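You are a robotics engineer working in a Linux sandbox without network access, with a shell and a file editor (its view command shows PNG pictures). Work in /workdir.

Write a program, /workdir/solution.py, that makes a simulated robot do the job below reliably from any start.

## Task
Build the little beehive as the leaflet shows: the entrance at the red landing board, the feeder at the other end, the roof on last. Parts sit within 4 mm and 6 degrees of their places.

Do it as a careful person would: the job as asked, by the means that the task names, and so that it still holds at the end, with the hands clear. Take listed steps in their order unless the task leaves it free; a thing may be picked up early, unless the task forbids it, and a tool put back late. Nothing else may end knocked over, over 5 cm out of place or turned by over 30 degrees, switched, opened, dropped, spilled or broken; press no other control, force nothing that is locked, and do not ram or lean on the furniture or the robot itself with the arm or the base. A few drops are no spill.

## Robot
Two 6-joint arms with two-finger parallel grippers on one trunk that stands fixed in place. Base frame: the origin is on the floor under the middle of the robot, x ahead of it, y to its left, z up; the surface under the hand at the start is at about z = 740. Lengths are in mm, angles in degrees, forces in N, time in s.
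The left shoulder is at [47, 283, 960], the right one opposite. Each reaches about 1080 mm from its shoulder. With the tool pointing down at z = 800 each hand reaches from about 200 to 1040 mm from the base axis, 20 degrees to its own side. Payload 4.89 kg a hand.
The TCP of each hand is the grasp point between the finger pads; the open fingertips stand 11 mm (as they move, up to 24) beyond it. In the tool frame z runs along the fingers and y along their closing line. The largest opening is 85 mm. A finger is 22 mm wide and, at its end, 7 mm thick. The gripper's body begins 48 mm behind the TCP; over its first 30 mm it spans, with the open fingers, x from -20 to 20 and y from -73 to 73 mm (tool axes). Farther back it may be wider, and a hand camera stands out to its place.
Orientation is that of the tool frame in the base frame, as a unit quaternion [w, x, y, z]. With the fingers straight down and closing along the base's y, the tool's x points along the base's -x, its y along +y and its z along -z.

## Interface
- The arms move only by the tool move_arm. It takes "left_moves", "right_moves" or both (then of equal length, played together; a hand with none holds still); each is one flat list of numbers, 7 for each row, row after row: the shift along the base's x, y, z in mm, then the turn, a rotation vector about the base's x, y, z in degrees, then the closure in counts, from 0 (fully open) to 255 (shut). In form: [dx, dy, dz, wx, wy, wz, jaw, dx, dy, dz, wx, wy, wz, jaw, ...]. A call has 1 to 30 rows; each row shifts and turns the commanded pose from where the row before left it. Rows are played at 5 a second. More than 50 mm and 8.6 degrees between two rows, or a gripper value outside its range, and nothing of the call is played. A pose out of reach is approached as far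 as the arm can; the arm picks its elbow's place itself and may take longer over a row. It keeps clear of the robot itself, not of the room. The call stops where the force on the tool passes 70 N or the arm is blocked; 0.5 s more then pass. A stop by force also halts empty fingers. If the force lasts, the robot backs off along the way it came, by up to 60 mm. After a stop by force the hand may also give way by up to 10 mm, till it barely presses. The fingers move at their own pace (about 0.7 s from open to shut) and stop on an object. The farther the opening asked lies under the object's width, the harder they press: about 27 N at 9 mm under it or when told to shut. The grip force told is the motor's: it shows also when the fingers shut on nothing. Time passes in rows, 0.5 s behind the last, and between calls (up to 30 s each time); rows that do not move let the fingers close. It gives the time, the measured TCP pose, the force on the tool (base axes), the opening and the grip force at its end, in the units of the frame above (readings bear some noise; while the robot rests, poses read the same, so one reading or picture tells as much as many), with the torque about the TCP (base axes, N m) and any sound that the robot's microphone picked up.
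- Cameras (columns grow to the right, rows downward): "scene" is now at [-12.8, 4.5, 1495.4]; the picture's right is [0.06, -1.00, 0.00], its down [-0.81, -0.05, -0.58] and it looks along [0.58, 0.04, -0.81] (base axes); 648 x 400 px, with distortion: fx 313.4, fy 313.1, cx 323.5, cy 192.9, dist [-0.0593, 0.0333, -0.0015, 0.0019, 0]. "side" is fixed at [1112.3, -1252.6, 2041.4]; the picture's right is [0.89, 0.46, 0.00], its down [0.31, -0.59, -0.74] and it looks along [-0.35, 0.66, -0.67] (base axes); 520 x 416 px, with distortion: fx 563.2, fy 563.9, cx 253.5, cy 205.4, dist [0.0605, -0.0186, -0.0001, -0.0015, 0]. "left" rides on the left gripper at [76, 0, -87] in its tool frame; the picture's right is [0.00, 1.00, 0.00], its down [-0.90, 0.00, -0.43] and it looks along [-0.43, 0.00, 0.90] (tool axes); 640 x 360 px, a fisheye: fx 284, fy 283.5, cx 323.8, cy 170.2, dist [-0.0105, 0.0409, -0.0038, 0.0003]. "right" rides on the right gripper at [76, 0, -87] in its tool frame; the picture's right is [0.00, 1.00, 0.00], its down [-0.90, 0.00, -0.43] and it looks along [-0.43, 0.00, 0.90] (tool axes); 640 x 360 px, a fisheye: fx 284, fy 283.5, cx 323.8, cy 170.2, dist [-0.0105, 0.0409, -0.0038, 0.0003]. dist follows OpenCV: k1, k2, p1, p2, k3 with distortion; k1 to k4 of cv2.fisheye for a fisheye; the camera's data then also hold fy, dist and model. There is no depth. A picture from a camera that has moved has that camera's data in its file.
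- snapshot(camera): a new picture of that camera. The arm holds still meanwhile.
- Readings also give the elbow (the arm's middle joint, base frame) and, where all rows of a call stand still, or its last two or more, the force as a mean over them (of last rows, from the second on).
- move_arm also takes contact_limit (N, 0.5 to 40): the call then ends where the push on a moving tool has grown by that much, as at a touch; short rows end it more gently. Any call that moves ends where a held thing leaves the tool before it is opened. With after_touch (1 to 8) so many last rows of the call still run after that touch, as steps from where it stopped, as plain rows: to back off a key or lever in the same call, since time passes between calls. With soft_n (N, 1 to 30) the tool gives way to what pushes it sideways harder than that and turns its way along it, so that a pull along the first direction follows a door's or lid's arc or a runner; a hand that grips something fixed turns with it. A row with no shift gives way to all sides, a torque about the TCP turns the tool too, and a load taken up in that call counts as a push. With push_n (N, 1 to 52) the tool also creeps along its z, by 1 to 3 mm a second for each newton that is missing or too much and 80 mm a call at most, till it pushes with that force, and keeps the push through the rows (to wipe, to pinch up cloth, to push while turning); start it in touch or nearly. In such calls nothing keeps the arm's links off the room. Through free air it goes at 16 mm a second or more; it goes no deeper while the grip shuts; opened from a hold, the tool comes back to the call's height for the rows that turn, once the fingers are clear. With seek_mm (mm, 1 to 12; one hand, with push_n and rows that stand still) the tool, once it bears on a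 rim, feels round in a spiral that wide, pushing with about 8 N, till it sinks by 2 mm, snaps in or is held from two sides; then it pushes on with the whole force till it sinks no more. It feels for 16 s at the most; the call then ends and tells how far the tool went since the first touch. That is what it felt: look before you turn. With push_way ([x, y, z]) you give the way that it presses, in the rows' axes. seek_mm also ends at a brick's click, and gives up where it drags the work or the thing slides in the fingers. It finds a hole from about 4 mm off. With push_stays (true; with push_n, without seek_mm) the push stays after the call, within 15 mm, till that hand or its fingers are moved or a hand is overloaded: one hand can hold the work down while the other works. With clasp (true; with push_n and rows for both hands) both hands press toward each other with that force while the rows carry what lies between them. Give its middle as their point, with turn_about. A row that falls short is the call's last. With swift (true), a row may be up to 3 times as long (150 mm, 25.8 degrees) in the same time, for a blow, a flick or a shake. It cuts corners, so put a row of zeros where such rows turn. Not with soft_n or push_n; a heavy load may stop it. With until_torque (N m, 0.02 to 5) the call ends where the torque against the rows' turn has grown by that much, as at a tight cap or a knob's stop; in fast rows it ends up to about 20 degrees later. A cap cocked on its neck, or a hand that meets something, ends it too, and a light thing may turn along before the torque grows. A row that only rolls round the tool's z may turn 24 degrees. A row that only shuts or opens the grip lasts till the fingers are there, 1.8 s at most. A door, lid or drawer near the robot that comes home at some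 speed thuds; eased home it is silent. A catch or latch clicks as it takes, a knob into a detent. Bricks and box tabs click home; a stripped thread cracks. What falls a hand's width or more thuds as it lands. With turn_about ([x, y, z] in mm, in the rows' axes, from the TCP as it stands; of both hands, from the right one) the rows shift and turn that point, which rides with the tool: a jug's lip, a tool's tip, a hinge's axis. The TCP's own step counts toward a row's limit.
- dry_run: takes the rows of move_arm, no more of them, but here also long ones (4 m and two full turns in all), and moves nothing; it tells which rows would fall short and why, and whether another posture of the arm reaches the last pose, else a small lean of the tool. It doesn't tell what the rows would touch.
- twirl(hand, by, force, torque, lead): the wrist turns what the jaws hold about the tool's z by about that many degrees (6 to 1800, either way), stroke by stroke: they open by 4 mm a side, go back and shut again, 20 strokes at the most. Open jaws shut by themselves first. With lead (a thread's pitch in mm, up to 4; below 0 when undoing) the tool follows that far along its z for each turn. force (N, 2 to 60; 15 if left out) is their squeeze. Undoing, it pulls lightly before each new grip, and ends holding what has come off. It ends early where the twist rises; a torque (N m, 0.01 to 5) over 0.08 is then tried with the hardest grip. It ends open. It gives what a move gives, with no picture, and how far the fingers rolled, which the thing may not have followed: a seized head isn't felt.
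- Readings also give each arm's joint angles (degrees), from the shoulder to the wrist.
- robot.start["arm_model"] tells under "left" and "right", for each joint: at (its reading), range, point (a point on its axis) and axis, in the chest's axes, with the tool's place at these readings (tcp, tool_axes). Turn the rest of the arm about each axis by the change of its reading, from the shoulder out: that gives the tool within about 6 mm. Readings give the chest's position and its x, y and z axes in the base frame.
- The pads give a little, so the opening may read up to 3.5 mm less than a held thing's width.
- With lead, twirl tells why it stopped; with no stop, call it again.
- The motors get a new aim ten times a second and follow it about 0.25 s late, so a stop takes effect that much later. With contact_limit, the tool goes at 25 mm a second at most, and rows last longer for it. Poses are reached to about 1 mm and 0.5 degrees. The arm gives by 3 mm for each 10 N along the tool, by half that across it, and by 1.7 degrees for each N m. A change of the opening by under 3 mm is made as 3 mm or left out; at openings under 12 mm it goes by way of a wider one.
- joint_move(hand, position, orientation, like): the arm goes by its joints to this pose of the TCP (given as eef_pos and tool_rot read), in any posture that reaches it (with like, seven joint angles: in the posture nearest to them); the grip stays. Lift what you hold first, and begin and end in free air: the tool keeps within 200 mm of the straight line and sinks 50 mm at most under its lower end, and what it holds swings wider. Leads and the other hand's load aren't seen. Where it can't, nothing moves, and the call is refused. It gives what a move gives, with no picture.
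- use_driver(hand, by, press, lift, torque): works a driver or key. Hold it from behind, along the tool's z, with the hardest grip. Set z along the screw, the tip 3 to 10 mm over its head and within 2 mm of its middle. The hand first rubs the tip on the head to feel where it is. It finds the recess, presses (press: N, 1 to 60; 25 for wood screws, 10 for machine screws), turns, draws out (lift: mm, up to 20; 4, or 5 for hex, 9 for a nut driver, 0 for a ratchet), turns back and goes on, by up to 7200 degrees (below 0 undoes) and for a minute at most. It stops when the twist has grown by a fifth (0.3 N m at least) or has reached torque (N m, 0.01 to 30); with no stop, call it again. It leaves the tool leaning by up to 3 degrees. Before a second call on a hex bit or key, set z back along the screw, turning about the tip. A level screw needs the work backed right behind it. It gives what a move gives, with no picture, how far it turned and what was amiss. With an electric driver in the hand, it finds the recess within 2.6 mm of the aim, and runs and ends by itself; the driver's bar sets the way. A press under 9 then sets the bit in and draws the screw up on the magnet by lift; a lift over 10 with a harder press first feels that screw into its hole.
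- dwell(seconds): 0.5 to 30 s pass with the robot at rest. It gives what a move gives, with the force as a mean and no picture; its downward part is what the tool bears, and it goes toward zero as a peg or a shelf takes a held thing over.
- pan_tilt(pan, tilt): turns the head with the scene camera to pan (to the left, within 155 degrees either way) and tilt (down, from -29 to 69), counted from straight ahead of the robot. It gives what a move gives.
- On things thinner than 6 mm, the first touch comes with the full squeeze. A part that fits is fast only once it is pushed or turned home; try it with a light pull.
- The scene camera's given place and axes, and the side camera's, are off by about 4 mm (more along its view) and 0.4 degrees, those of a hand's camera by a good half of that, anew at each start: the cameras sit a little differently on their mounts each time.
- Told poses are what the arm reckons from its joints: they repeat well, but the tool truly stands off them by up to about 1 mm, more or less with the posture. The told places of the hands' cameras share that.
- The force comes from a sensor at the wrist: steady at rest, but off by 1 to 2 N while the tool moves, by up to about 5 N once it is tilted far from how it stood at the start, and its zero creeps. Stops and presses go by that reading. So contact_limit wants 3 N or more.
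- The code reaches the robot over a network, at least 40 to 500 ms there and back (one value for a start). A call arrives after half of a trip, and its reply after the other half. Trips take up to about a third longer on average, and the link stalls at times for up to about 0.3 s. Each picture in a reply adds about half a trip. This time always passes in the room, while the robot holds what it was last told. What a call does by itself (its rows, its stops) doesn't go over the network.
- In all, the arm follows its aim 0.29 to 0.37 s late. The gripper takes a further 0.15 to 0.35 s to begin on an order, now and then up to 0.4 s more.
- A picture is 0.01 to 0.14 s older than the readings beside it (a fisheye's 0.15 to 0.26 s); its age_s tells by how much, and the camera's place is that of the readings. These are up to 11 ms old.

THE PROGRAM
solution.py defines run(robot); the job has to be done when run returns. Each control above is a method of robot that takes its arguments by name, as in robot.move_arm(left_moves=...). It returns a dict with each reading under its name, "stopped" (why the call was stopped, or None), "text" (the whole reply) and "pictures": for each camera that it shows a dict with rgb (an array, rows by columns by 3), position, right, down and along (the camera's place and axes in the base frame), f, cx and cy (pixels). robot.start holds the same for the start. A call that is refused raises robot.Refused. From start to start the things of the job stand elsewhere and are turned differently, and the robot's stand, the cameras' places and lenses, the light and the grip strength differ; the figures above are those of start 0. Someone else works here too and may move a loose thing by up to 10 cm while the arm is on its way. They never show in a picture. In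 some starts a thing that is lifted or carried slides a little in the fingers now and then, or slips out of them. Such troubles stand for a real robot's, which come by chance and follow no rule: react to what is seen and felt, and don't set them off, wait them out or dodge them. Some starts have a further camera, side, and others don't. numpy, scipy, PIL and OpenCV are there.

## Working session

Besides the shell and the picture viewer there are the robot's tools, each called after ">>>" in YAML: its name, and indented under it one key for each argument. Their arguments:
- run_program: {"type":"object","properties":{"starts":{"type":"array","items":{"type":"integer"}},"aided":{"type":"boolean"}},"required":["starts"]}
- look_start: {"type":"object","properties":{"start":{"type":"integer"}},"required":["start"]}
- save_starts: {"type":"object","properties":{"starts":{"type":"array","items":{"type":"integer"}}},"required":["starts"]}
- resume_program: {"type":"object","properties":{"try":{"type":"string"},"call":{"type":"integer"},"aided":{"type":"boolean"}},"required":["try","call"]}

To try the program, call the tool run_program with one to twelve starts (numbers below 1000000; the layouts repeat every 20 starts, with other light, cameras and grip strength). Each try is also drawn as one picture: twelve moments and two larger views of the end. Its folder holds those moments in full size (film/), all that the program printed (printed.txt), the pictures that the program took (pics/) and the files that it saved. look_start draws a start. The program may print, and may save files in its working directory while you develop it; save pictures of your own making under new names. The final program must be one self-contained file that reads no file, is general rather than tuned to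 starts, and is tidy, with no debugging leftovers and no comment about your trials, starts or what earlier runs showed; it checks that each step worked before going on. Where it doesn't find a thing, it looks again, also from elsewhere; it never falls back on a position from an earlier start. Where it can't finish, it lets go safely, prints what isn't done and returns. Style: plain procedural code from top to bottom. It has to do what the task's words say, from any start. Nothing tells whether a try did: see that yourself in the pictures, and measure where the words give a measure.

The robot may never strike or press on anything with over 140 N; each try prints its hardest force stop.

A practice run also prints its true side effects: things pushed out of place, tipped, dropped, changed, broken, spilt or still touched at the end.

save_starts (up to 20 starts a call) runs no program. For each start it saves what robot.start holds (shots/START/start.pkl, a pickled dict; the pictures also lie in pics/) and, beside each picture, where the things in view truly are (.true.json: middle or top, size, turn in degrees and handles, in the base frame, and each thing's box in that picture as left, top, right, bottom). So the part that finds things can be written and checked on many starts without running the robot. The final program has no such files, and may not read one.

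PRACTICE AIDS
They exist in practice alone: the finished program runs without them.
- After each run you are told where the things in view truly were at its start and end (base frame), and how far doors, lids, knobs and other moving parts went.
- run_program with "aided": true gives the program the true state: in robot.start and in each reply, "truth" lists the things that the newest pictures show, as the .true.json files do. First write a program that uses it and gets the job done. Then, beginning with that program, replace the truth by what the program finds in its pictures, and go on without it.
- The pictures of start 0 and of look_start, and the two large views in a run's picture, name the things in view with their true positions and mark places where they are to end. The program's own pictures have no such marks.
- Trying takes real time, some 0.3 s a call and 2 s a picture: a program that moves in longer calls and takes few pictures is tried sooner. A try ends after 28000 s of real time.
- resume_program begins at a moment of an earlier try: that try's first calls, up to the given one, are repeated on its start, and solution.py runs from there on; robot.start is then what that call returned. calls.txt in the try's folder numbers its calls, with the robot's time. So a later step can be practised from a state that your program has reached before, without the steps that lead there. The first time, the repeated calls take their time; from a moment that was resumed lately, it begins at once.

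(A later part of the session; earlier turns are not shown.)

View /workdir/v/m0.png

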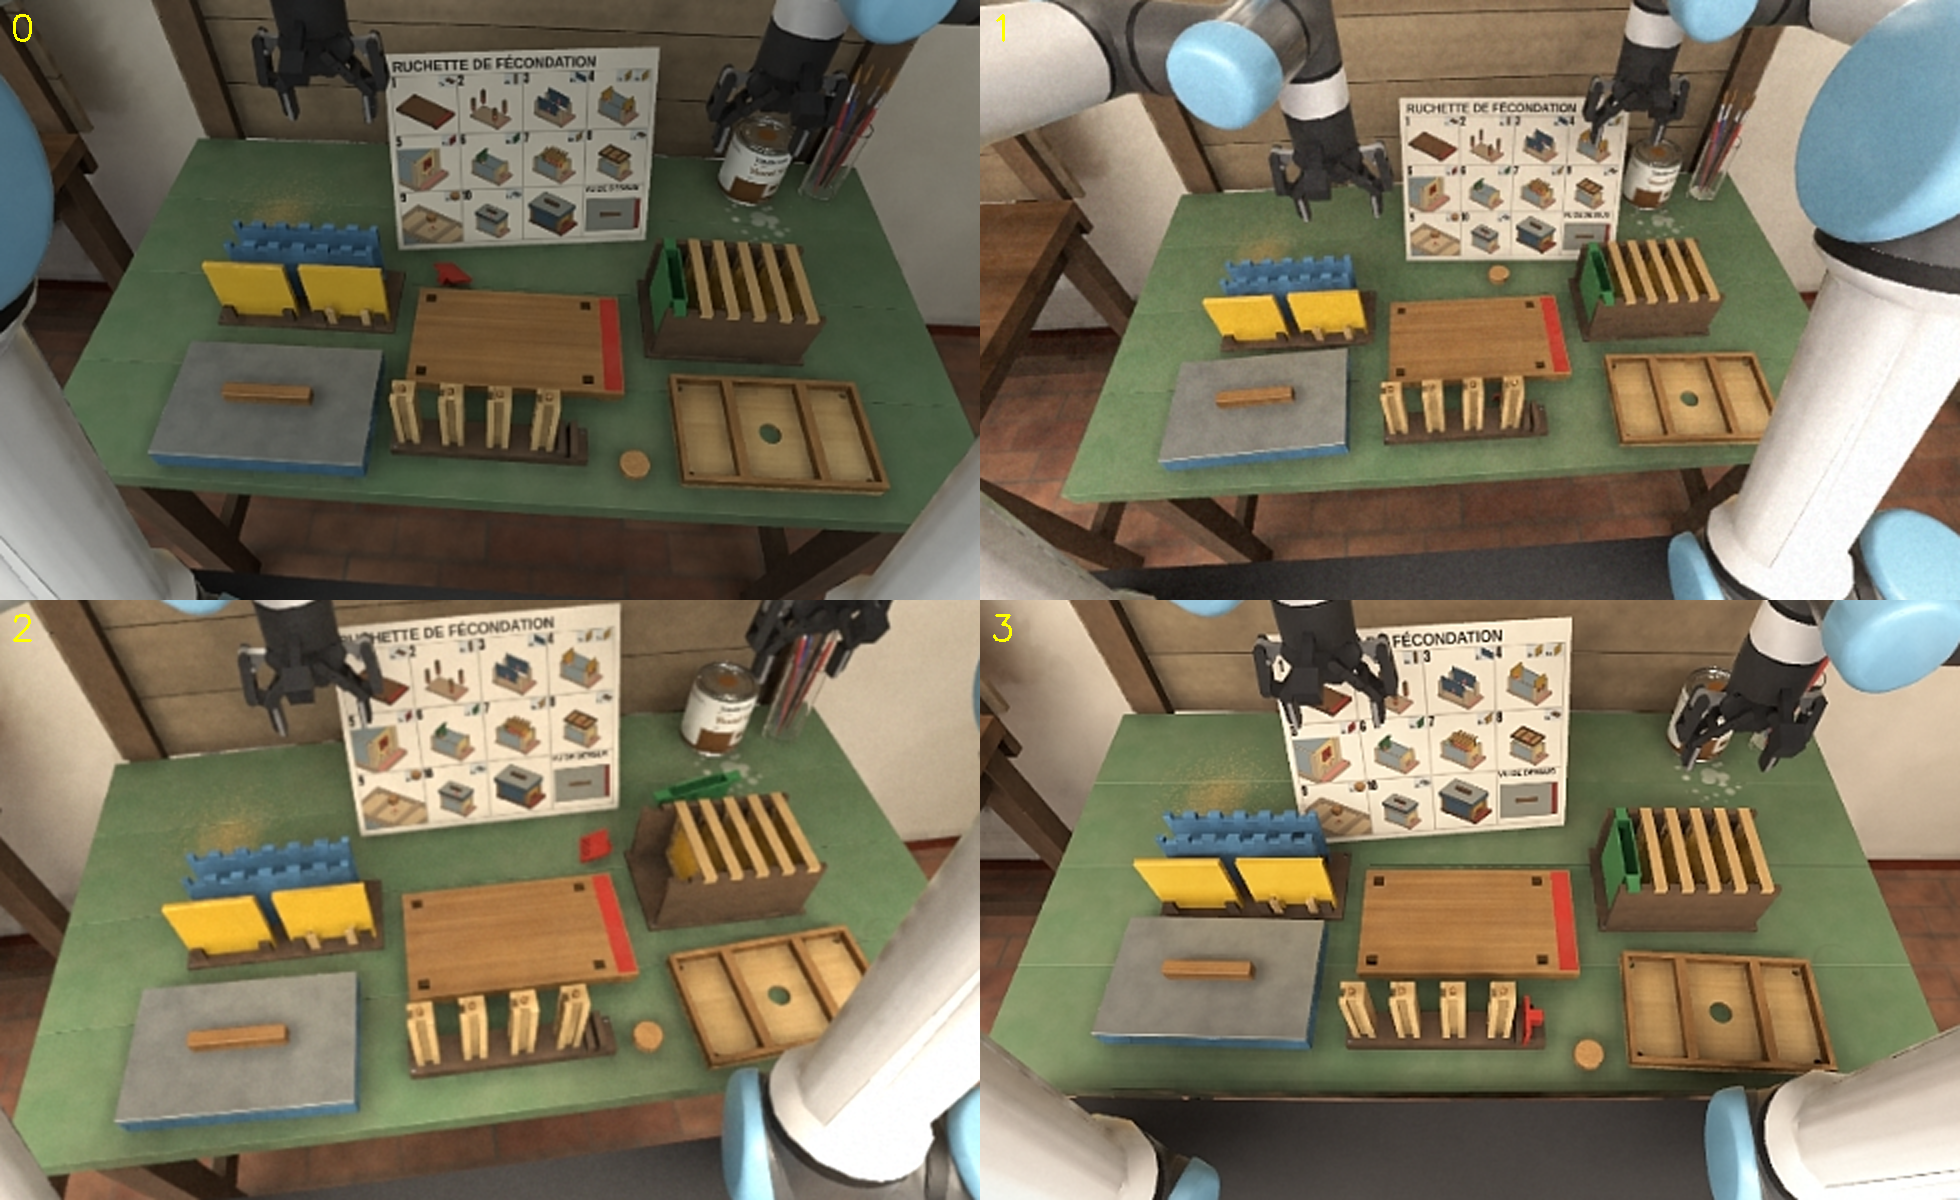

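View /workdir/v/m4.png

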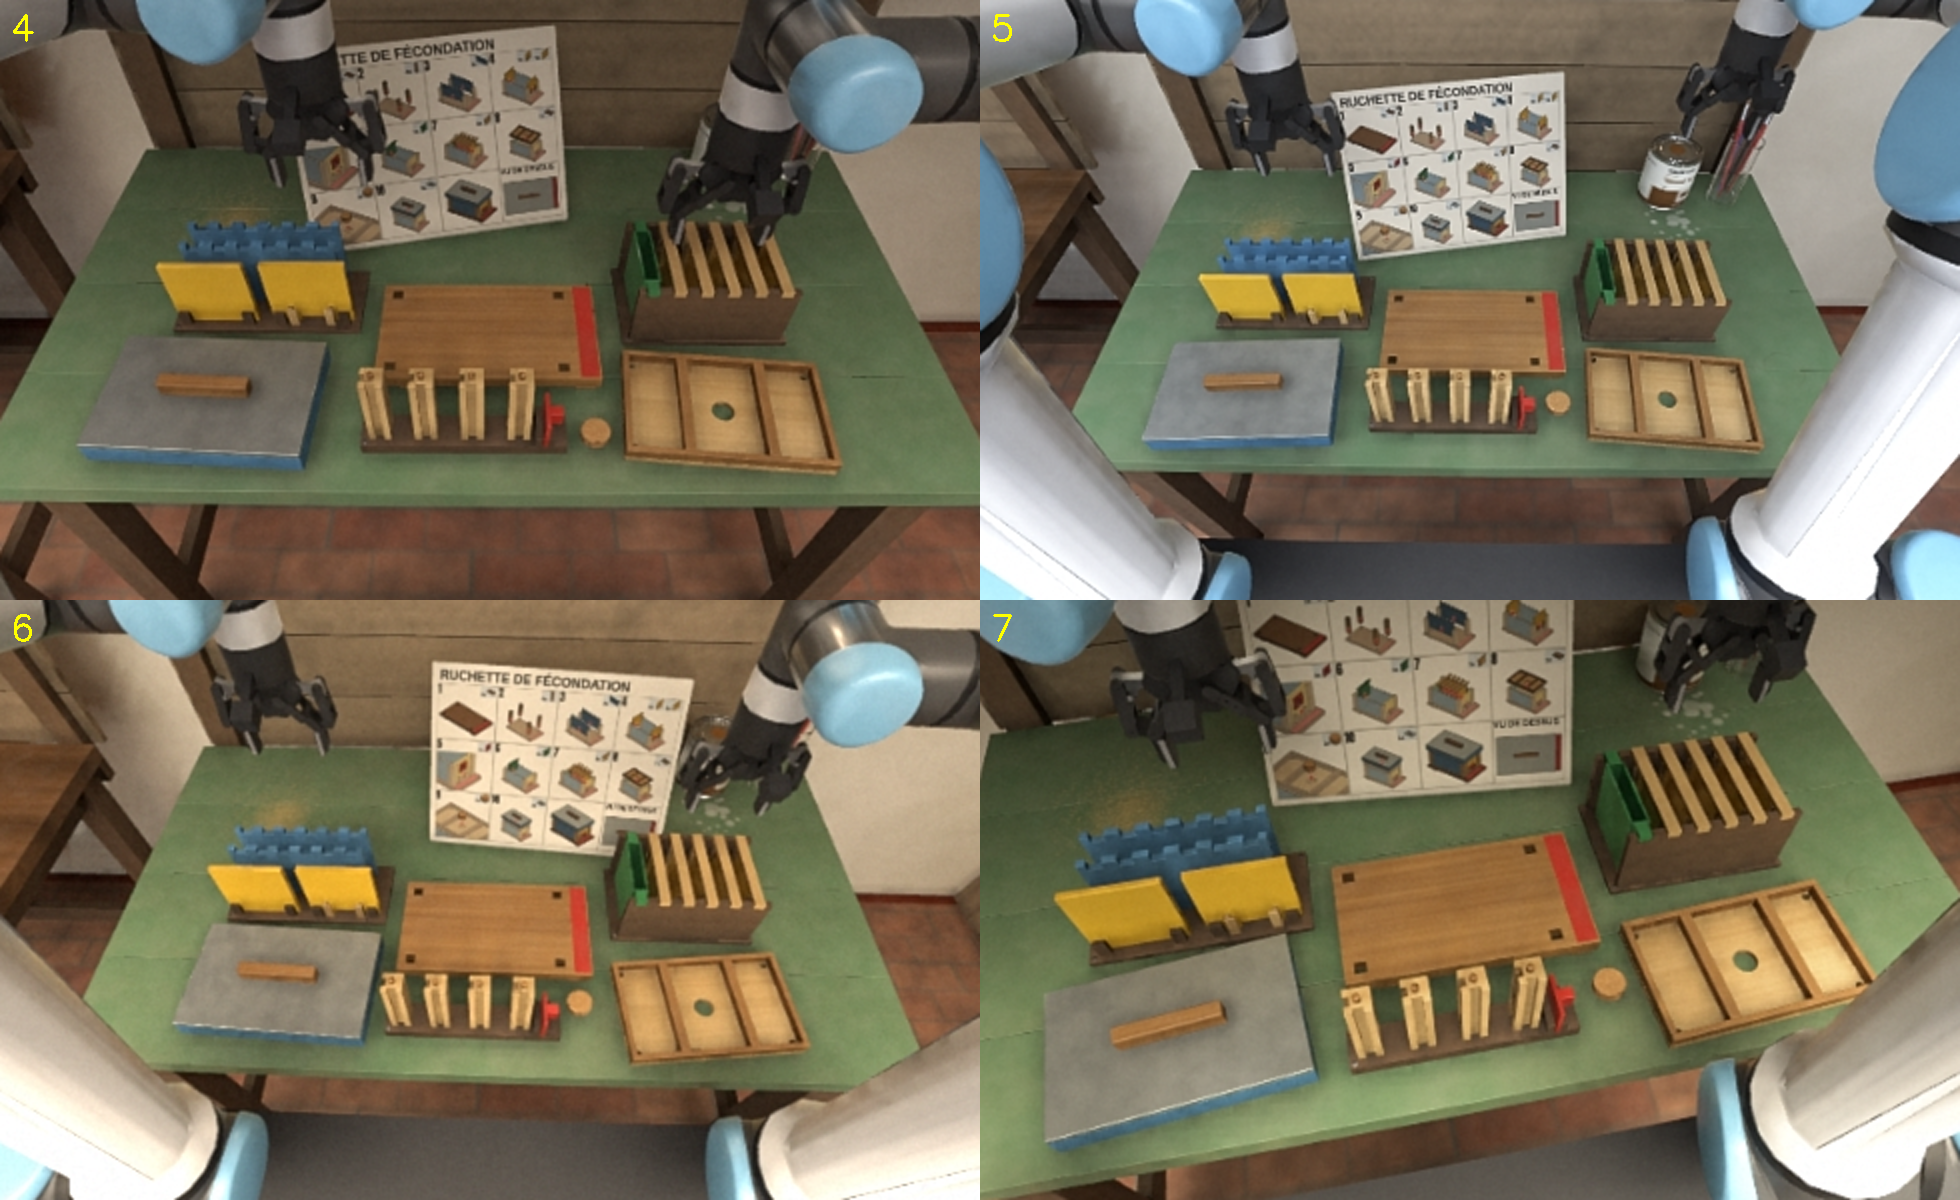

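View /workdir/v/m8.png

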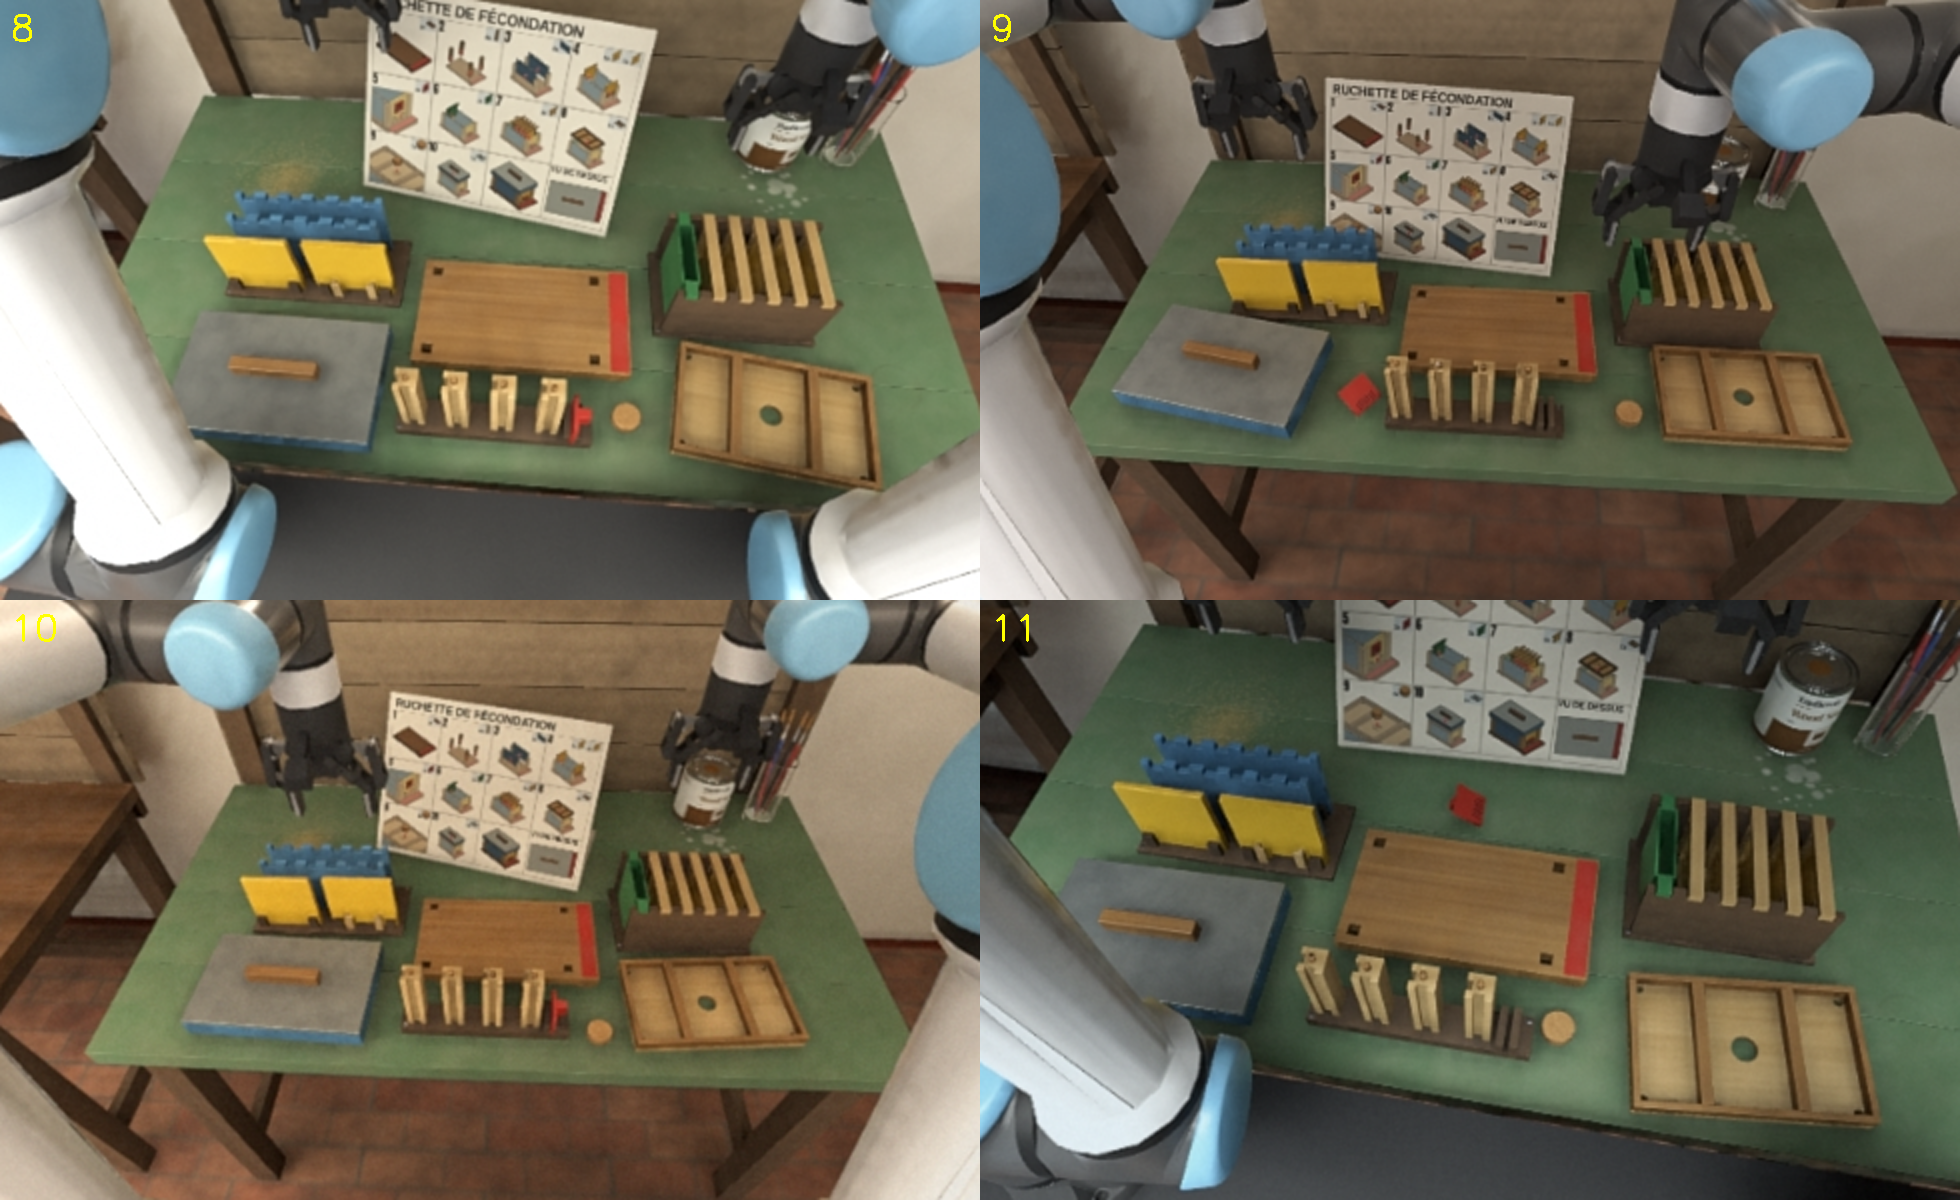

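View /workdir/v/m12.png

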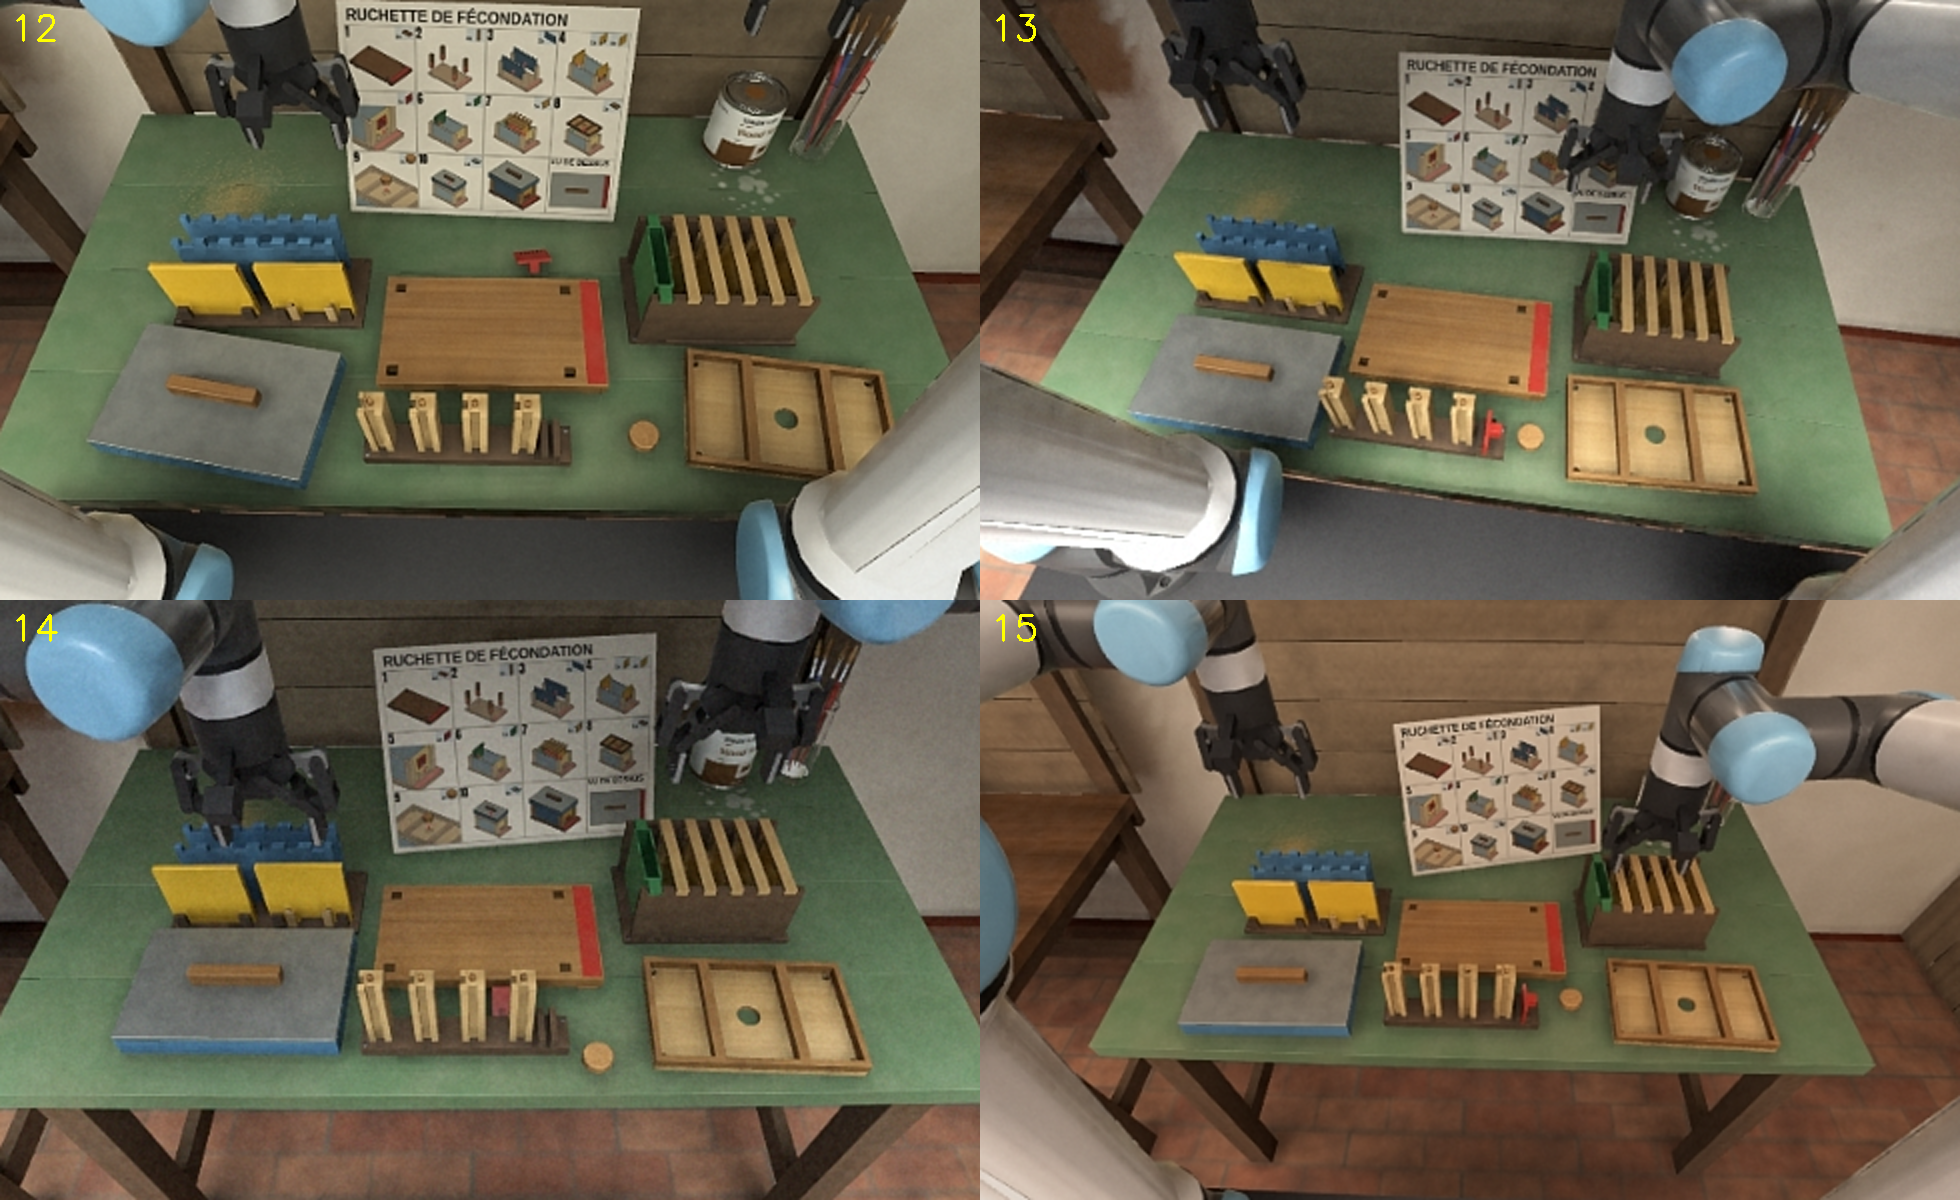

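View /workdir/v/m16.png

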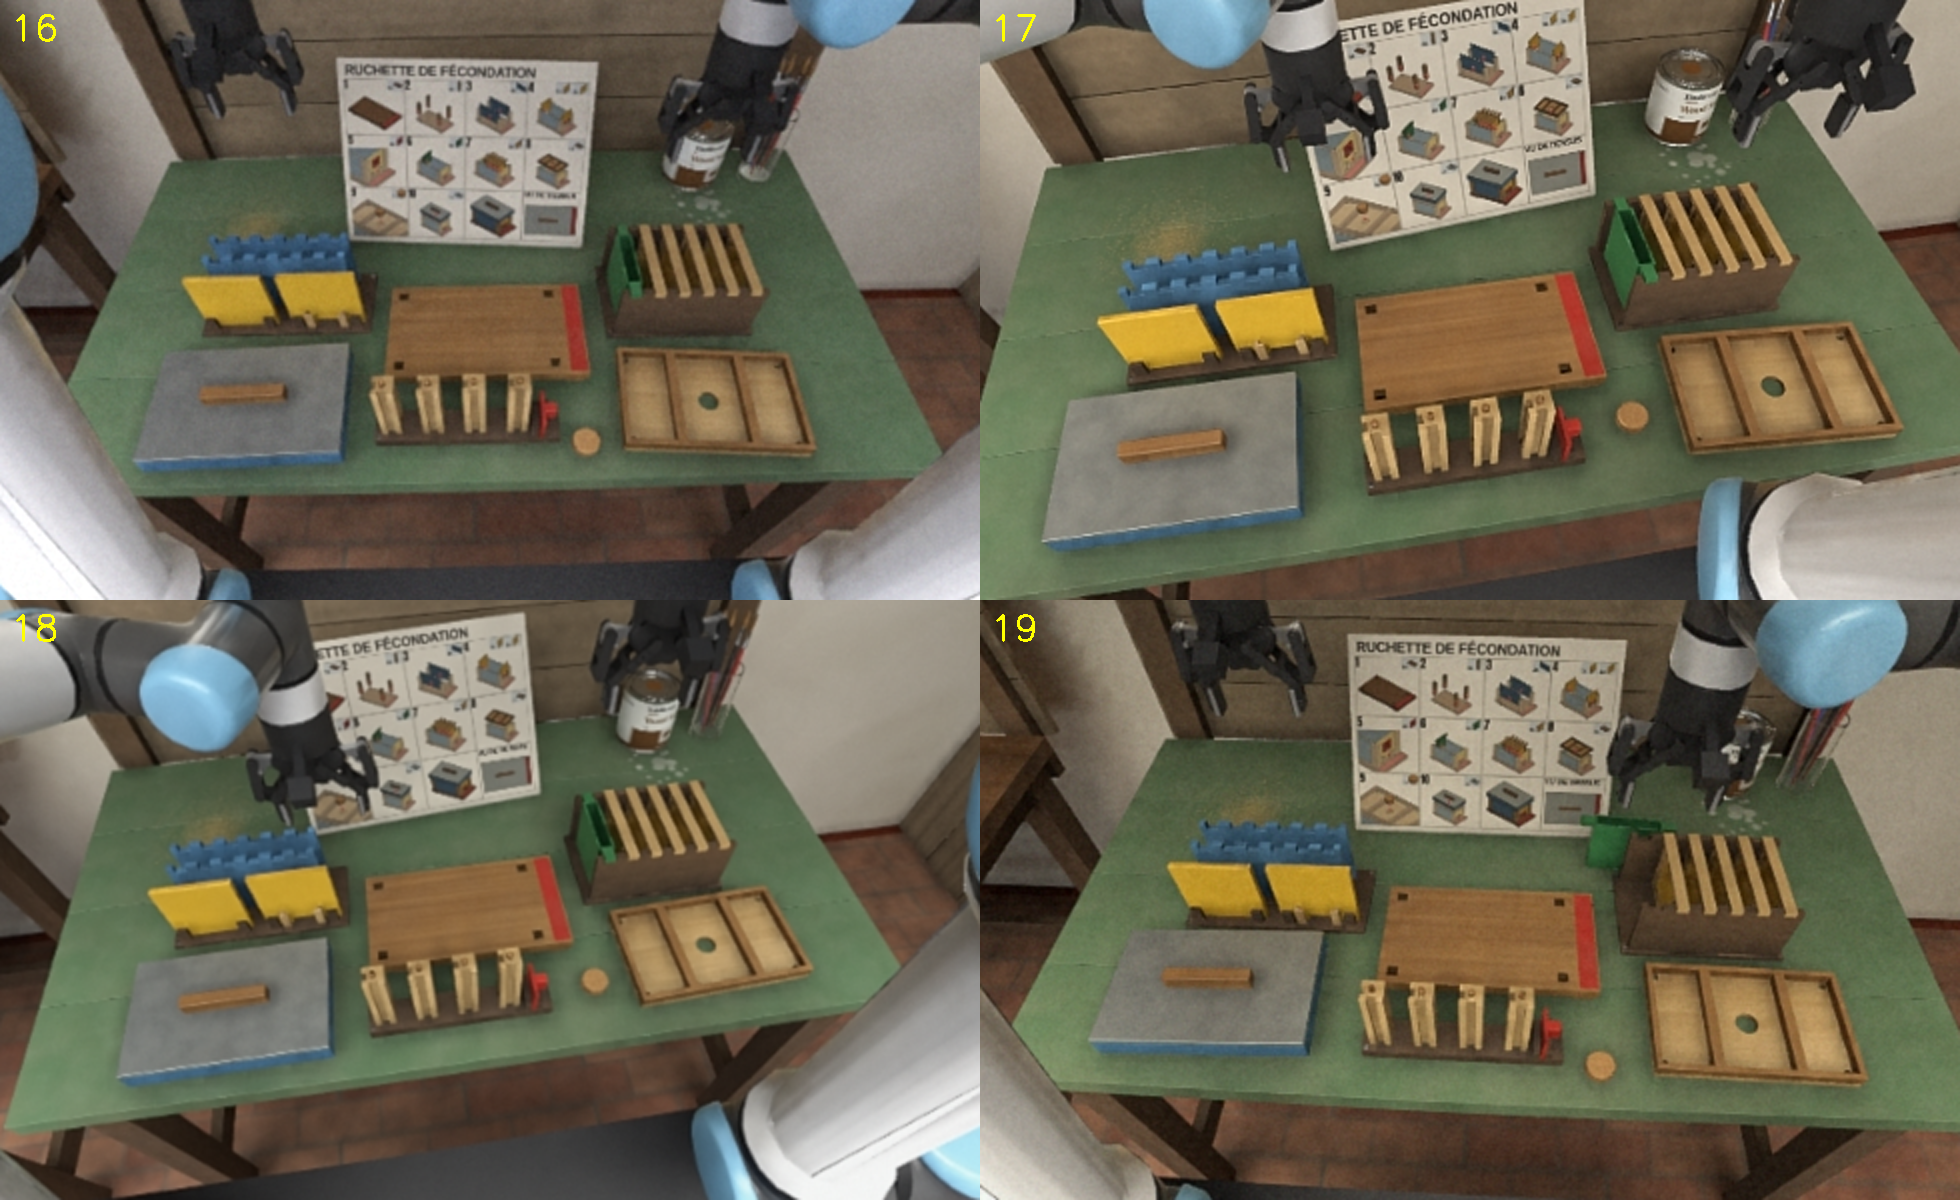

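```bash
cd /workdir; python3 -c "
import json,glob,pickle
for s in range(20):
    seen={}
    for f in sorted(glob.glob(f'shots/{s}/pics/*.true.json')):
        d=json.load(open(f))
        if set(d)-{'time_s','things'}: print(set(d))
        for t in d['things']:
            seen[(t['name'],tuple(t['centre']))]=t
    st=pickle.load(open(f'shots/{s}/start.pkl','rb'))
    print('==',s,st['left_eef_pos'],st['right_eef_pos'],st['chest position'],st['head pan, tilt'],st['pictures']['scene']['position'],list(st['pictures']))
    done=set()
    for k,t in sorted(seen.items()):
        if t['name'] in done: continue
        done.add(t['name'])
        if t['name'] in('plain end wall','entrance wall'):continue
        print('  ',t['name'],t['centre'],t['size'],t['yaw'],t['tilt'],t['foot_top_z'],{a:b for a,b in t.items() if a not in('name','centre','size','yaw','tilt','foot_top_z','box')} or '')
"
```

```text
== 0 [631.5, 233.4, 1067.8] [650.0, -285.6, 1034.6] [-0.1, -0.0, 960.1] [3.5, 54.4] [ -12.8    4.5 1495.4] ['scene', 'right', 'left', 'side']
   comb frame [602.0, -405.0, 800.0] [16.0, 144.0, 92.0] -90.0 0 [754.0, 846.0] 
   crown board [406.0, -357.0, 752.0] [264.0, 162.0, 24.0] -89.0 0 [740.0, 764.0] 
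   entrance slide [662.0, 104.0, 747.0] [50.0, 22.0, 46.0] -134.0 56 [726.0, 769.0] 
   grooved post [370.0, -44.0, 810.0] [28.0, 28.0, 135.0] -90.0 0 [742.0, 877.0] 
   notched side wall [610.0, 318.0, 803.0] [219.0, 10.0, 110.0] -90.0 0 [748.0, 858.0] 
   syrup feeder [602.0, -225.0, 799.0] [24.0, 144.0, 94.0] -90.0 0 [752.0, 846.0] 
== 1 [545.6, 129.7, 1046.3] [697.7, -295.0, 1039.0] [0.1, 0.1, 959.9] [-3.5, 54.5] [ -12.8   -4.5 1495.3] ['scene', 'right', 'left', 'side']
   comb frame [602.0, -455.0, 800.0] [16.0, 144.0, 92.0] -90.0 0 [754.0, 846.0] 
   crown board [394.0, -401.0, 752.0] [264.0, 162.0, 24.0] -93.0 0 [740.0, 764.0] 
   entrance slide [403.0, -99.0, 759.0] [50.0, 22.0, 46.0] -89.0 21 [734.0, 784.0] 
   grooved post [369.0, -94.0, 810.0] [28.0, 28.0, 135.0] -91.0 0 [742.0, 877.0] 
   notched side wall [610.0, 268.0, 803.0] [219.0, 10.0, 110.0] -90.0 0 [748.0, 858.0] 
   syrup feeder [602.0, -275.0, 799.0] [24.0, 144.0, 94.0] -90.0 0 [752.0, 846.0] 
== 2 [618.8, 104.7, 1035.9] [623.5, -456.2, 1049.0] [-0.1, -0.0, 960.1] [-6.8, 56.3] [ -15.1   -8.4 1493. ] ['scene', 'right', 'left', 'side']
   comb frame [552.0, -505.0, 800.0] [16.0, 144.0, 92.0] -90.0 0 [754.0, 846.0] 
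   crown board [348.0, -441.0, 752.0] [264.0, 162.0, 24.0] -87.0 0 [740.0, 764.0] 
   entrance slide [635.0, -254.0, 747.0] [50.0, 22.0, 46.0] -11.0 56 [726.0, 769.0] 
   grooved post [320.0, -144.0, 810.0] [28.0, 28.0, 135.0] -90.0 0 [742.0, 877.0] 
   notched side wall [560.0, 218.0, 803.0] [219.0, 10.0, 110.0] -90.0 0 [748.0, 858.0] 
   syrup feeder [667.0, -406.0, 787.0] [24.0, 144.0, 94.0] -167.0 0 [740.0, 834.0] 
== 3 [541.5, 147.1, 1031.0] [512.4, -310.7, 995.5] [0.0, -0.0, 960.0] [0.0, 60.6] [ -19.4   -0.  1487.8] ['scene', 'right', 'left', 'side']
   comb frame [502.0, -405.0, 800.0] [16.0, 144.0, 92.0] -90.0 0 [754.0, 846.0] 
   crown board [295.0, -348.0, 752.0] [264.0, 162.0, 24.0] -93.0 0 [740.0, 764.0] 
   entrance slide [270.0, -86.0, 781.0] [50.0, 22.0, 46.0] 0.0 2 [757.0, 804.0] 
   grooved post [270.0, -44.0, 810.0] [28.0, 28.0, 135.0] -90.0 0 [742.0, 877.0] 
   notched side wall [510.0, 318.0, 803.0] [219.0, 10.0, 110.0] -90.0 0 [748.0, 858.0] 
   syrup feeder [502.0, -225.0, 799.0] [24.0, 144.0, 94.0] -90.0 0 [752.0, 846.0] 
== 4 [615.3, 177.1, 1043.3] [568.5, -256.2, 1002.8] [-0.0, 0.2, 960.1] [-0.2, 50.7] [-8.9000e+00 -2.0000e-01  1.5002e+03] ['scene', 'right', 'left', 'side']
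   comb frame [702.0, -405.0, 800.0] [16.0, 144.0, 92.0] -90.0 0 [754.0, 846.0] 
   crown board [507.0, -315.0, 752.0] [264.0, 162.0, 24.0] -95.0 0 [740.0, 764.0] 
   entrance slide [470.0, -86.0, 781.0] [50.0, 22.0, 46.0] 0.0 2 [757.0, 804.0] 
   grooved post [470.0, -44.0, 810.0] [28.0, 28.0, 135.0] -90.0 0 [742.0, 877.0] 
   notched side wall [710.0, 318.0, 803.0] [219.0, 10.0, 110.0] -90.0 0 [748.0, 858.0] 
   syrup feeder [702.0, -225.0, 799.0] [24.0, 144.0, 94.0] -90.0 0 [752.0, 846.0] 
== 5 [604.9, 243.5, 1042.1] [698.7, -368.9, 1045.6] [0.0, -0.0, 959.8] [0.7, 54.7] [-1.280e+01  9.000e-01  1.495e+03] ['scene', 'right', 'left', 'side']
   comb frame [602.0, -405.0, 800.0] [16.0, 144.0, 92.0] -90.0 0 [754.0, 846.0] 
   crown board [406.0, -321.0, 752.0] [264.0, 162.0, 24.0] -95.0 0 [740.0, 764.0] 
   entrance slide [370.0, -86.0, 781.0] [50.0, 22.0, 46.0] 0.0 2 [757.0, 804.0] 
   grooved post [370.0, -44.0, 810.0] [28.0, 28.0, 135.0] -90.0 0 [742.0, 877.0] 
   notched side wall [610.0, 318.0, 803.0] [219.0, 10.0, 110.0] -90.0 0 [748.0, 858.0] 
   syrup feeder [602.0, -225.0, 799.0] [24.0, 144.0, 94.0] -90.0 0 [752.0, 846.0] 
== 6 [595.8, 283.2, 1025.9] [540.8, -310.8, 988.4] [-0.0, -0.1, 960.0] [1.7, 58.3] [ -16.8    2.1 1490.5] ['scene', 'right', 'left', 'side']
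   comb frame [552.0, -405.0, 800.0] [16.0, 144.0, 92.0] -90.0 0 [754.0, 846.0] 
   crown board [355.0, -329.0, 752.0] [264.0, 162.0, 24.0] -84.0 0 [740.0, 764.0] 
   entrance slide [320.0, -86.0, 781.0] [50.0, 22.0, 46.0] 0.0 2 [757.0, 804.0] 
   grooved post [320.0, -44.0, 810.0] [28.0, 28.0, 135.0] -90.0 0 [742.0, 877.0] 
   notched side wall [560.0, 318.0, 803.0] [219.0, 10.0, 110.0] -90.0 0 [748.0, 858.0] 
   syrup feeder [552.0, -225.0, 799.0] [24.0, 144.0, 94.0] -90.0 0 [752.0, 846.0] 
== 7 [547.3, 121.6, 1005.4] [530.8, -384.9, 999.4] [-0.1, 0.1, 960.0] [-11.1, 58.4] [ -18.3  -13.3 1490.3] ['scene', 'right', 'left', 'side']
   comb frame [552.0, -505.0, 800.0] [16.0, 144.0, 92.0] -90.0 0 [754.0, 846.0] 
   crown board [346.0, -427.0, 752.0] [264.0, 162.0, 24.0] -87.0 0 [740.0, 764.0] 
   entrance slide [320.0, -186.0, 781.0] [50.0, 22.0, 46.0] 0.0 2 [757.0, 804.0] 
   grooved post [320.0, -144.0, 810.0] [28.0, 28.0, 135.0] -90.0 0 [742.0, 877.0] 
   notched side wall [560.0, 218.0, 803.0] [219.0, 10.0, 110.0] -90.0 0 [748.0, 858.0] 
   syrup feeder [552.0, -325.0, 799.0] [24.0, 144.0, 94.0] -90.0 0 [752.0, 846.0] 
== 8 [672.8, 246.3, 1022.6] [567.8, -292.7, 987.3] [-0.2, 0.0, 960.1] [4.7, 61.1] [ -20.3    5.4 1487.2] ['scene', 'right', 'left', 'side']
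   comb frame [502.0, -405.0, 800.0] [16.0, 144.0, 92.0] -90.0 0 [754.0, 846.0] 
   crown board [310.0, -351.0, 752.0] [264.0, 162.0, 24.0] -98.0 0 [740.0, 764.0] 
   entrance slide [270.0, -86.0, 781.0] [50.0, 22.0, 46.0] 0.0 2 [757.0, 804.0] 
   grooved post [270.0, -44.0, 810.0] [28.0, 28.0, 135.0] -90.0 0 [742.0, 877.0] 
   notched side wall [510.0, 318.0, 803.0] [219.0, 10.0, 110.0] -90.0 0 [748.0, 858.0] 
   syrup feeder [502.0, -225.0, 799.0] [24.0, 144.0, 94.0] -90.0 0 [752.0, 846.0] 
== 9 [675.1, 314.6, 1055.7] [534.0, -170.0, 1049.3] [-0.1, 0.0, 959.9] [3.6, 50.5] [  -8.9    4.9 1500.4] ['scene', 'right', 'left', 'side']
   comb frame [702.0, -405.0, 800.0] [16.0, 144.0, 92.0] -90.0 0 [754.0, 846.0] 
   crown board [531.0, -383.0, 752.0] [264.0, 162.0, 24.0] -91.0 0 [740.0, 764.0] 
   entrance slide [499.0, 203.0, 747.0] [50.0, 22.0, 46.0] 143.0 56 [726.0, 769.0] 
   grooved post [470.0, -44.0, 810.0] [28.0, 28.0, 135.0] -90.0 0 [742.0, 877.0] 
   notched side wall [710.0, 318.0, 803.0] [219.0, 10.0, 110.0] -90.0 0 [748.0, 858.0] 
   syrup feeder [702.0, -225.0, 799.0] [24.0, 144.0, 94.0] -90.0 0 [752.0, 846.0] 
== 10 [587.0, 223.4, 1065.4] [690.4, -279.1, 1051.9] [0.0, -0.0, 959.8] [2.4, 49.5] [  -7.9    3.3 1501.8] ['scene', 'right', 'left', 'side']
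   comb frame [702.0, -405.0, 800.0] [16.0, 144.0, 92.0] -90.0 0 [754.0, 846.0] 
   crown board [518.0, -332.0, 752.0] [264.0, 162.0, 24.0] -86.0 0 [740.0, 764.0] 
   entrance slide [470.0, -86.0, 781.0] [50.0, 22.0, 46.0] 0.0 2 [757.0, 804.0] 
   grooved post [470.0, -44.0, 810.0] [28.0, 28.0, 135.0] -90.0 0 [742.0, 877.0] 
   notched side wall [710.0, 318.0, 803.0] [219.0, 10.0, 110.0] -90.0 0 [748.0, 858.0] 
   syrup feeder [702.0, -225.0, 799.0] [24.0, 144.0, 94.0] -90.0 0 [752.0, 846.0] 
== 11 [573.0, 352.9, 1023.1] [551.3, -101.1, 1063.8] [-0.3, -0.1, 959.9] [10.0, 60.9] [ -20.8   11.5 1487.4] ['scene', 'right', 'left', 'side']
   comb frame [502.0, -305.0, 800.0] [16.0, 144.0, 92.0] -90.0 0 [754.0, 846.0] 
   crown board [300.0, -245.0, 752.0] [264.0, 162.0, 24.0] -84.0 0 [740.0, 764.0] 
   entrance slide [591.0, 128.0, 747.0] [50.0, 22.0, 46.0] -178.0 56 [726.0, 769.0] 
   grooved post [270.0, 56.0, 810.0] [28.0, 28.0, 135.0] -90.0 0 [742.0, 877.0] 
   notched side wall [510.0, 418.0, 803.0] [219.0, 10.0, 110.0] -90.0 0 [748.0, 858.0] 
   syrup feeder [502.0, -125.0, 799.0] [24.0, 144.0, 94.0] -90.0 0 [752.0, 846.0] 
== 12 [518.4, 213.0, 1024.2] [631.3, -334.5, 1091.7] [0.1, 0.0, 960.1] [1.0, 59.8] [-1.8400e+01  1.2000e+00  1.4887e+03] ['scene', 'right', 'left', 'side']
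   comb frame [502.0, -405.0, 800.0] [16.0, 144.0, 92.0] -90.0 0 [754.0, 846.0] 
   crown board [312.0, -391.0, 752.0] [264.0, 162.0, 24.0] -97.0 0 [740.0, 764.0] 
   entrance slide [566.0, -63.0, 747.0] [50.0, 22.0, 46.0] -82.0 56 [726.0, 769.0] 
   grooved post [270.0, -44.0, 810.0] [28.0, 28.0, 135.0] -90.0 0 [742.0, 877.0] 
   notched side wall [510.0, 318.0, 803.0] [219.0, 10.0, 110.0] -90.0 0 [748.0, 858.0] 
   syrup feeder [502.0, -225.0, 799.0] [24.0, 144.0, 94.0] -90.0 0 [752.0, 846.0] 
== 13 [502.6, 343.0, 1091.0] [551.2, -100.9, 990.0] [-0.2, -0.0, 960.0] [7.8, 58.9] [ -18.     9.4 1489.9] ['scene', 'right', 'left', 'side']
   comb frame [502.0, -305.0, 800.0] [16.0, 144.0, 92.0] -90.0 0 [754.0, 846.0] 
   crown board [315.0, -225.0, 752.0] [264.0, 162.0, 24.0] -87.0 0 [740.0, 764.0] 
   entrance slide [270.0, 14.0, 781.0] [50.0, 22.0, 46.0] 0.0 2 [757.0, 804.0] 
   grooved post [270.0, 56.0, 810.0] [28.0, 28.0, 135.0] -90.0 0 [742.0, 877.0] 
   notched side wall [510.0, 418.0, 803.0] [219.0, 10.0, 110.0] -90.0 0 [748.0, 858.0] 
   syrup feeder [502.0, -125.0, 799.0] [24.0, 144.0, 94.0] -90.0 0 [752.0, 846.0] 
== 14 [519.1, 211.2, 1045.6] [567.1, -238.2, 1082.6] [0.0, -0.1, 959.9] [-0.6, 50.5] [-8.6000e+00 -8.0000e-01  1.5005e+03] ['scene', 'right', 'left', 'side']
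   comb frame [702.0, -405.0, 800.0] [16.0, 144.0, 92.0] -90.0 0 [754.0, 846.0] 
   crown board [498.0, -343.0, 752.0] [264.0, 162.0, 24.0] -93.0 0 [740.0, 764.0] 
   entrance slide [519.0, -35.0, 747.0] [50.0, 22.0, 46.0] 90.0 56 [726.0, 769.0] 
   grooved post [470.0, -44.0, 810.0] [28.0, 28.0, 135.0] -90.0 0 [742.0, 877.0] 
   notched side wall [710.0, 318.0, 803.0] [219.0, 10.0, 110.0] -90.0 0 [748.0, 858.0] 
   syrup feeder [702.0, -225.0, 799.0] [24.0, 144.0, 94.0] -90.0 0 [752.0, 846.0] 
== 15 [610.2, 292.1, 1091.7] [558.6, -239.2, 1010.9] [-0.0, -0.2, 960.0] [1.6, 50.1] [  -8.3    2.2 1501.1] ['scene', 'right', 'left', 'side']
   comb frame [702.0, -405.0, 800.0] [16.0, 144.0, 92.0] -90.0 0 [754.0, 846.0] 
   crown board [498.0, -363.0, 752.0] [264.0, 162.0, 24.0] -92.0 0 [740.0, 764.0] 
   entrance slide [470.0, -86.0, 781.0] [50.0, 22.0, 46.0] 0.0 2 [757.0, 804.0] 
   grooved post [470.0, -44.0, 810.0] [28.0, 28.0, 135.0] -90.0 0 [742.0, 877.0] 
   notched side wall [710.0, 318.0, 803.0] [219.0, 10.0, 110.0] -90.0 0 [748.0, 858.0] 
   syrup feeder [702.0, -225.0, 799.0] [24.0, 144.0, 94.0] -90.0 0 [752.0, 846.0] 
== 16 [674.5, 292.5, 1066.8] [582.3, -282.9, 1051.3] [-0.1, 0.1, 960.0] [-1.6, 54.6] [ -12.8   -2.  1495.1] ['scene', 'right', 'left', 'side']
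   comb frame [602.0, -405.0, 800.0] [16.0, 144.0, 92.0] -90.0 0 [754.0, 846.0] 
   crown board [403.0, -330.0, 752.0] [264.0, 162.0, 24.0] -94.0 0 [740.0, 764.0] 
   entrance slide [370.0, -86.0, 781.0] [50.0, 22.0, 46.0] 0.0 2 [757.0, 804.0] 
   grooved post [370.0, -44.0, 810.0] [28.0, 28.0, 135.0] -90.0 0 [742.0, 877.0] 
   notched side wall [610.0, 318.0, 803.0] [219.0, 10.0, 110.0] -90.0 0 [748.0, 858.0] 
   syrup feeder [602.0, -225.0, 799.0] [24.0, 144.0, 94.0] -90.0 0 [752.0, 846.0] 
== 17 [605.5, 47.2, 987.1] [454.6, -398.6, 1084.1] [0.1, 0.1, 960.2] [-9.4, 56.1] [ -15.4  -11.7 1493.2] ['scene', 'right', 'left', 'side']
   comb frame [552.0, -505.0, 800.0] [16.0, 144.0, 92.0] -90.0 0 [754.0, 846.0] 
   crown board [356.0, -471.0, 752.0] [264.0, 162.0, 24.0] -94.0 0 [740.0, 764.0] 
   entrance slide [320.0, -186.0, 781.0] [50.0, 22.0, 46.0] 0.0 2 [757.0, 804.0] 
   grooved post [320.0, -144.0, 810.0] [28.0, 28.0, 135.0] -90.0 0 [742.0, 877.0] 
   notched side wall [560.0, 218.0, 803.0] [219.0, 10.0, 110.0] -90.0 0 [748.0, 858.0] 
   syrup feeder [552.0, -325.0, 799.0] [24.0, 144.0, 94.0] -90.0 0 [752.0, 846.0] 
== 18 [549.2, 111.6, 984.4] [568.0, -290.2, 1082.8] [0.2, 0.1, 960.1] [-8.8, 56.5] [ -15.5  -10.8 1492.7] ['scene', 'right', 'left', 'side']
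   comb frame [602.0, -455.0, 800.0] [16.0, 144.0, 92.0] -90.0 0 [754.0, 846.0] 
   crown board [418.0, -412.0, 752.0] [264.0, 162.0, 24.0] -88.0 0 [740.0, 764.0] 
   entrance slide [370.0, -136.0, 781.0] [50.0, 22.0, 46.0] 0.0 2 [757.0, 804.0] 
   grooved post [370.0, -94.0, 810.0] [28.0, 28.0, 135.0] -90.0 0 [742.0, 877.0] 
   notched side wall [610.0, 268.0, 803.0] [219.0, 10.0, 110.0] -90.0 0 [748.0, 858.0] 
   syrup feeder [602.0, -275.0, 799.0] [24.0, 144.0, 94.0] -90.0 0 [752.0, 846.0] 
== 19 [622.4, 272.0, 1073.6] [526.3, -191.5, 1036.5] [0.1, 0.1, 960.0] [3.2, 54.3] [ -12.5    4.1 1495.5] ['scene', 'right', 'left', 'side']
   comb frame [602.0, -405.0, 800.0] [16.0, 144.0, 92.0] -90.0 0 [754.0, 846.0] 
   crown board [415.0, -355.0, 752.0] [264.0, 162.0, 24.0] -91.0 0 [740.0, 764.0] 
   entrance slide [370.0, -86.0, 781.0] [50.0, 22.0, 46.0] 0.0 2 [757.0, 804.0] 
   grooved post [370.0, -44.0, 810.0] [28.0, 28.0, 135.0] -90.0 0 [742.0, 877.0] 
   notched side wall [610.0, 318.0, 803.0] [219.0, 10.0, 110.0] -90.0 0 [748.0, 858.0] 
   syrup feeder [706.0, -208.0, 787.0] [24.0, 144.0, 94.0] 175.0 0 [740.0, 834.0] 
```

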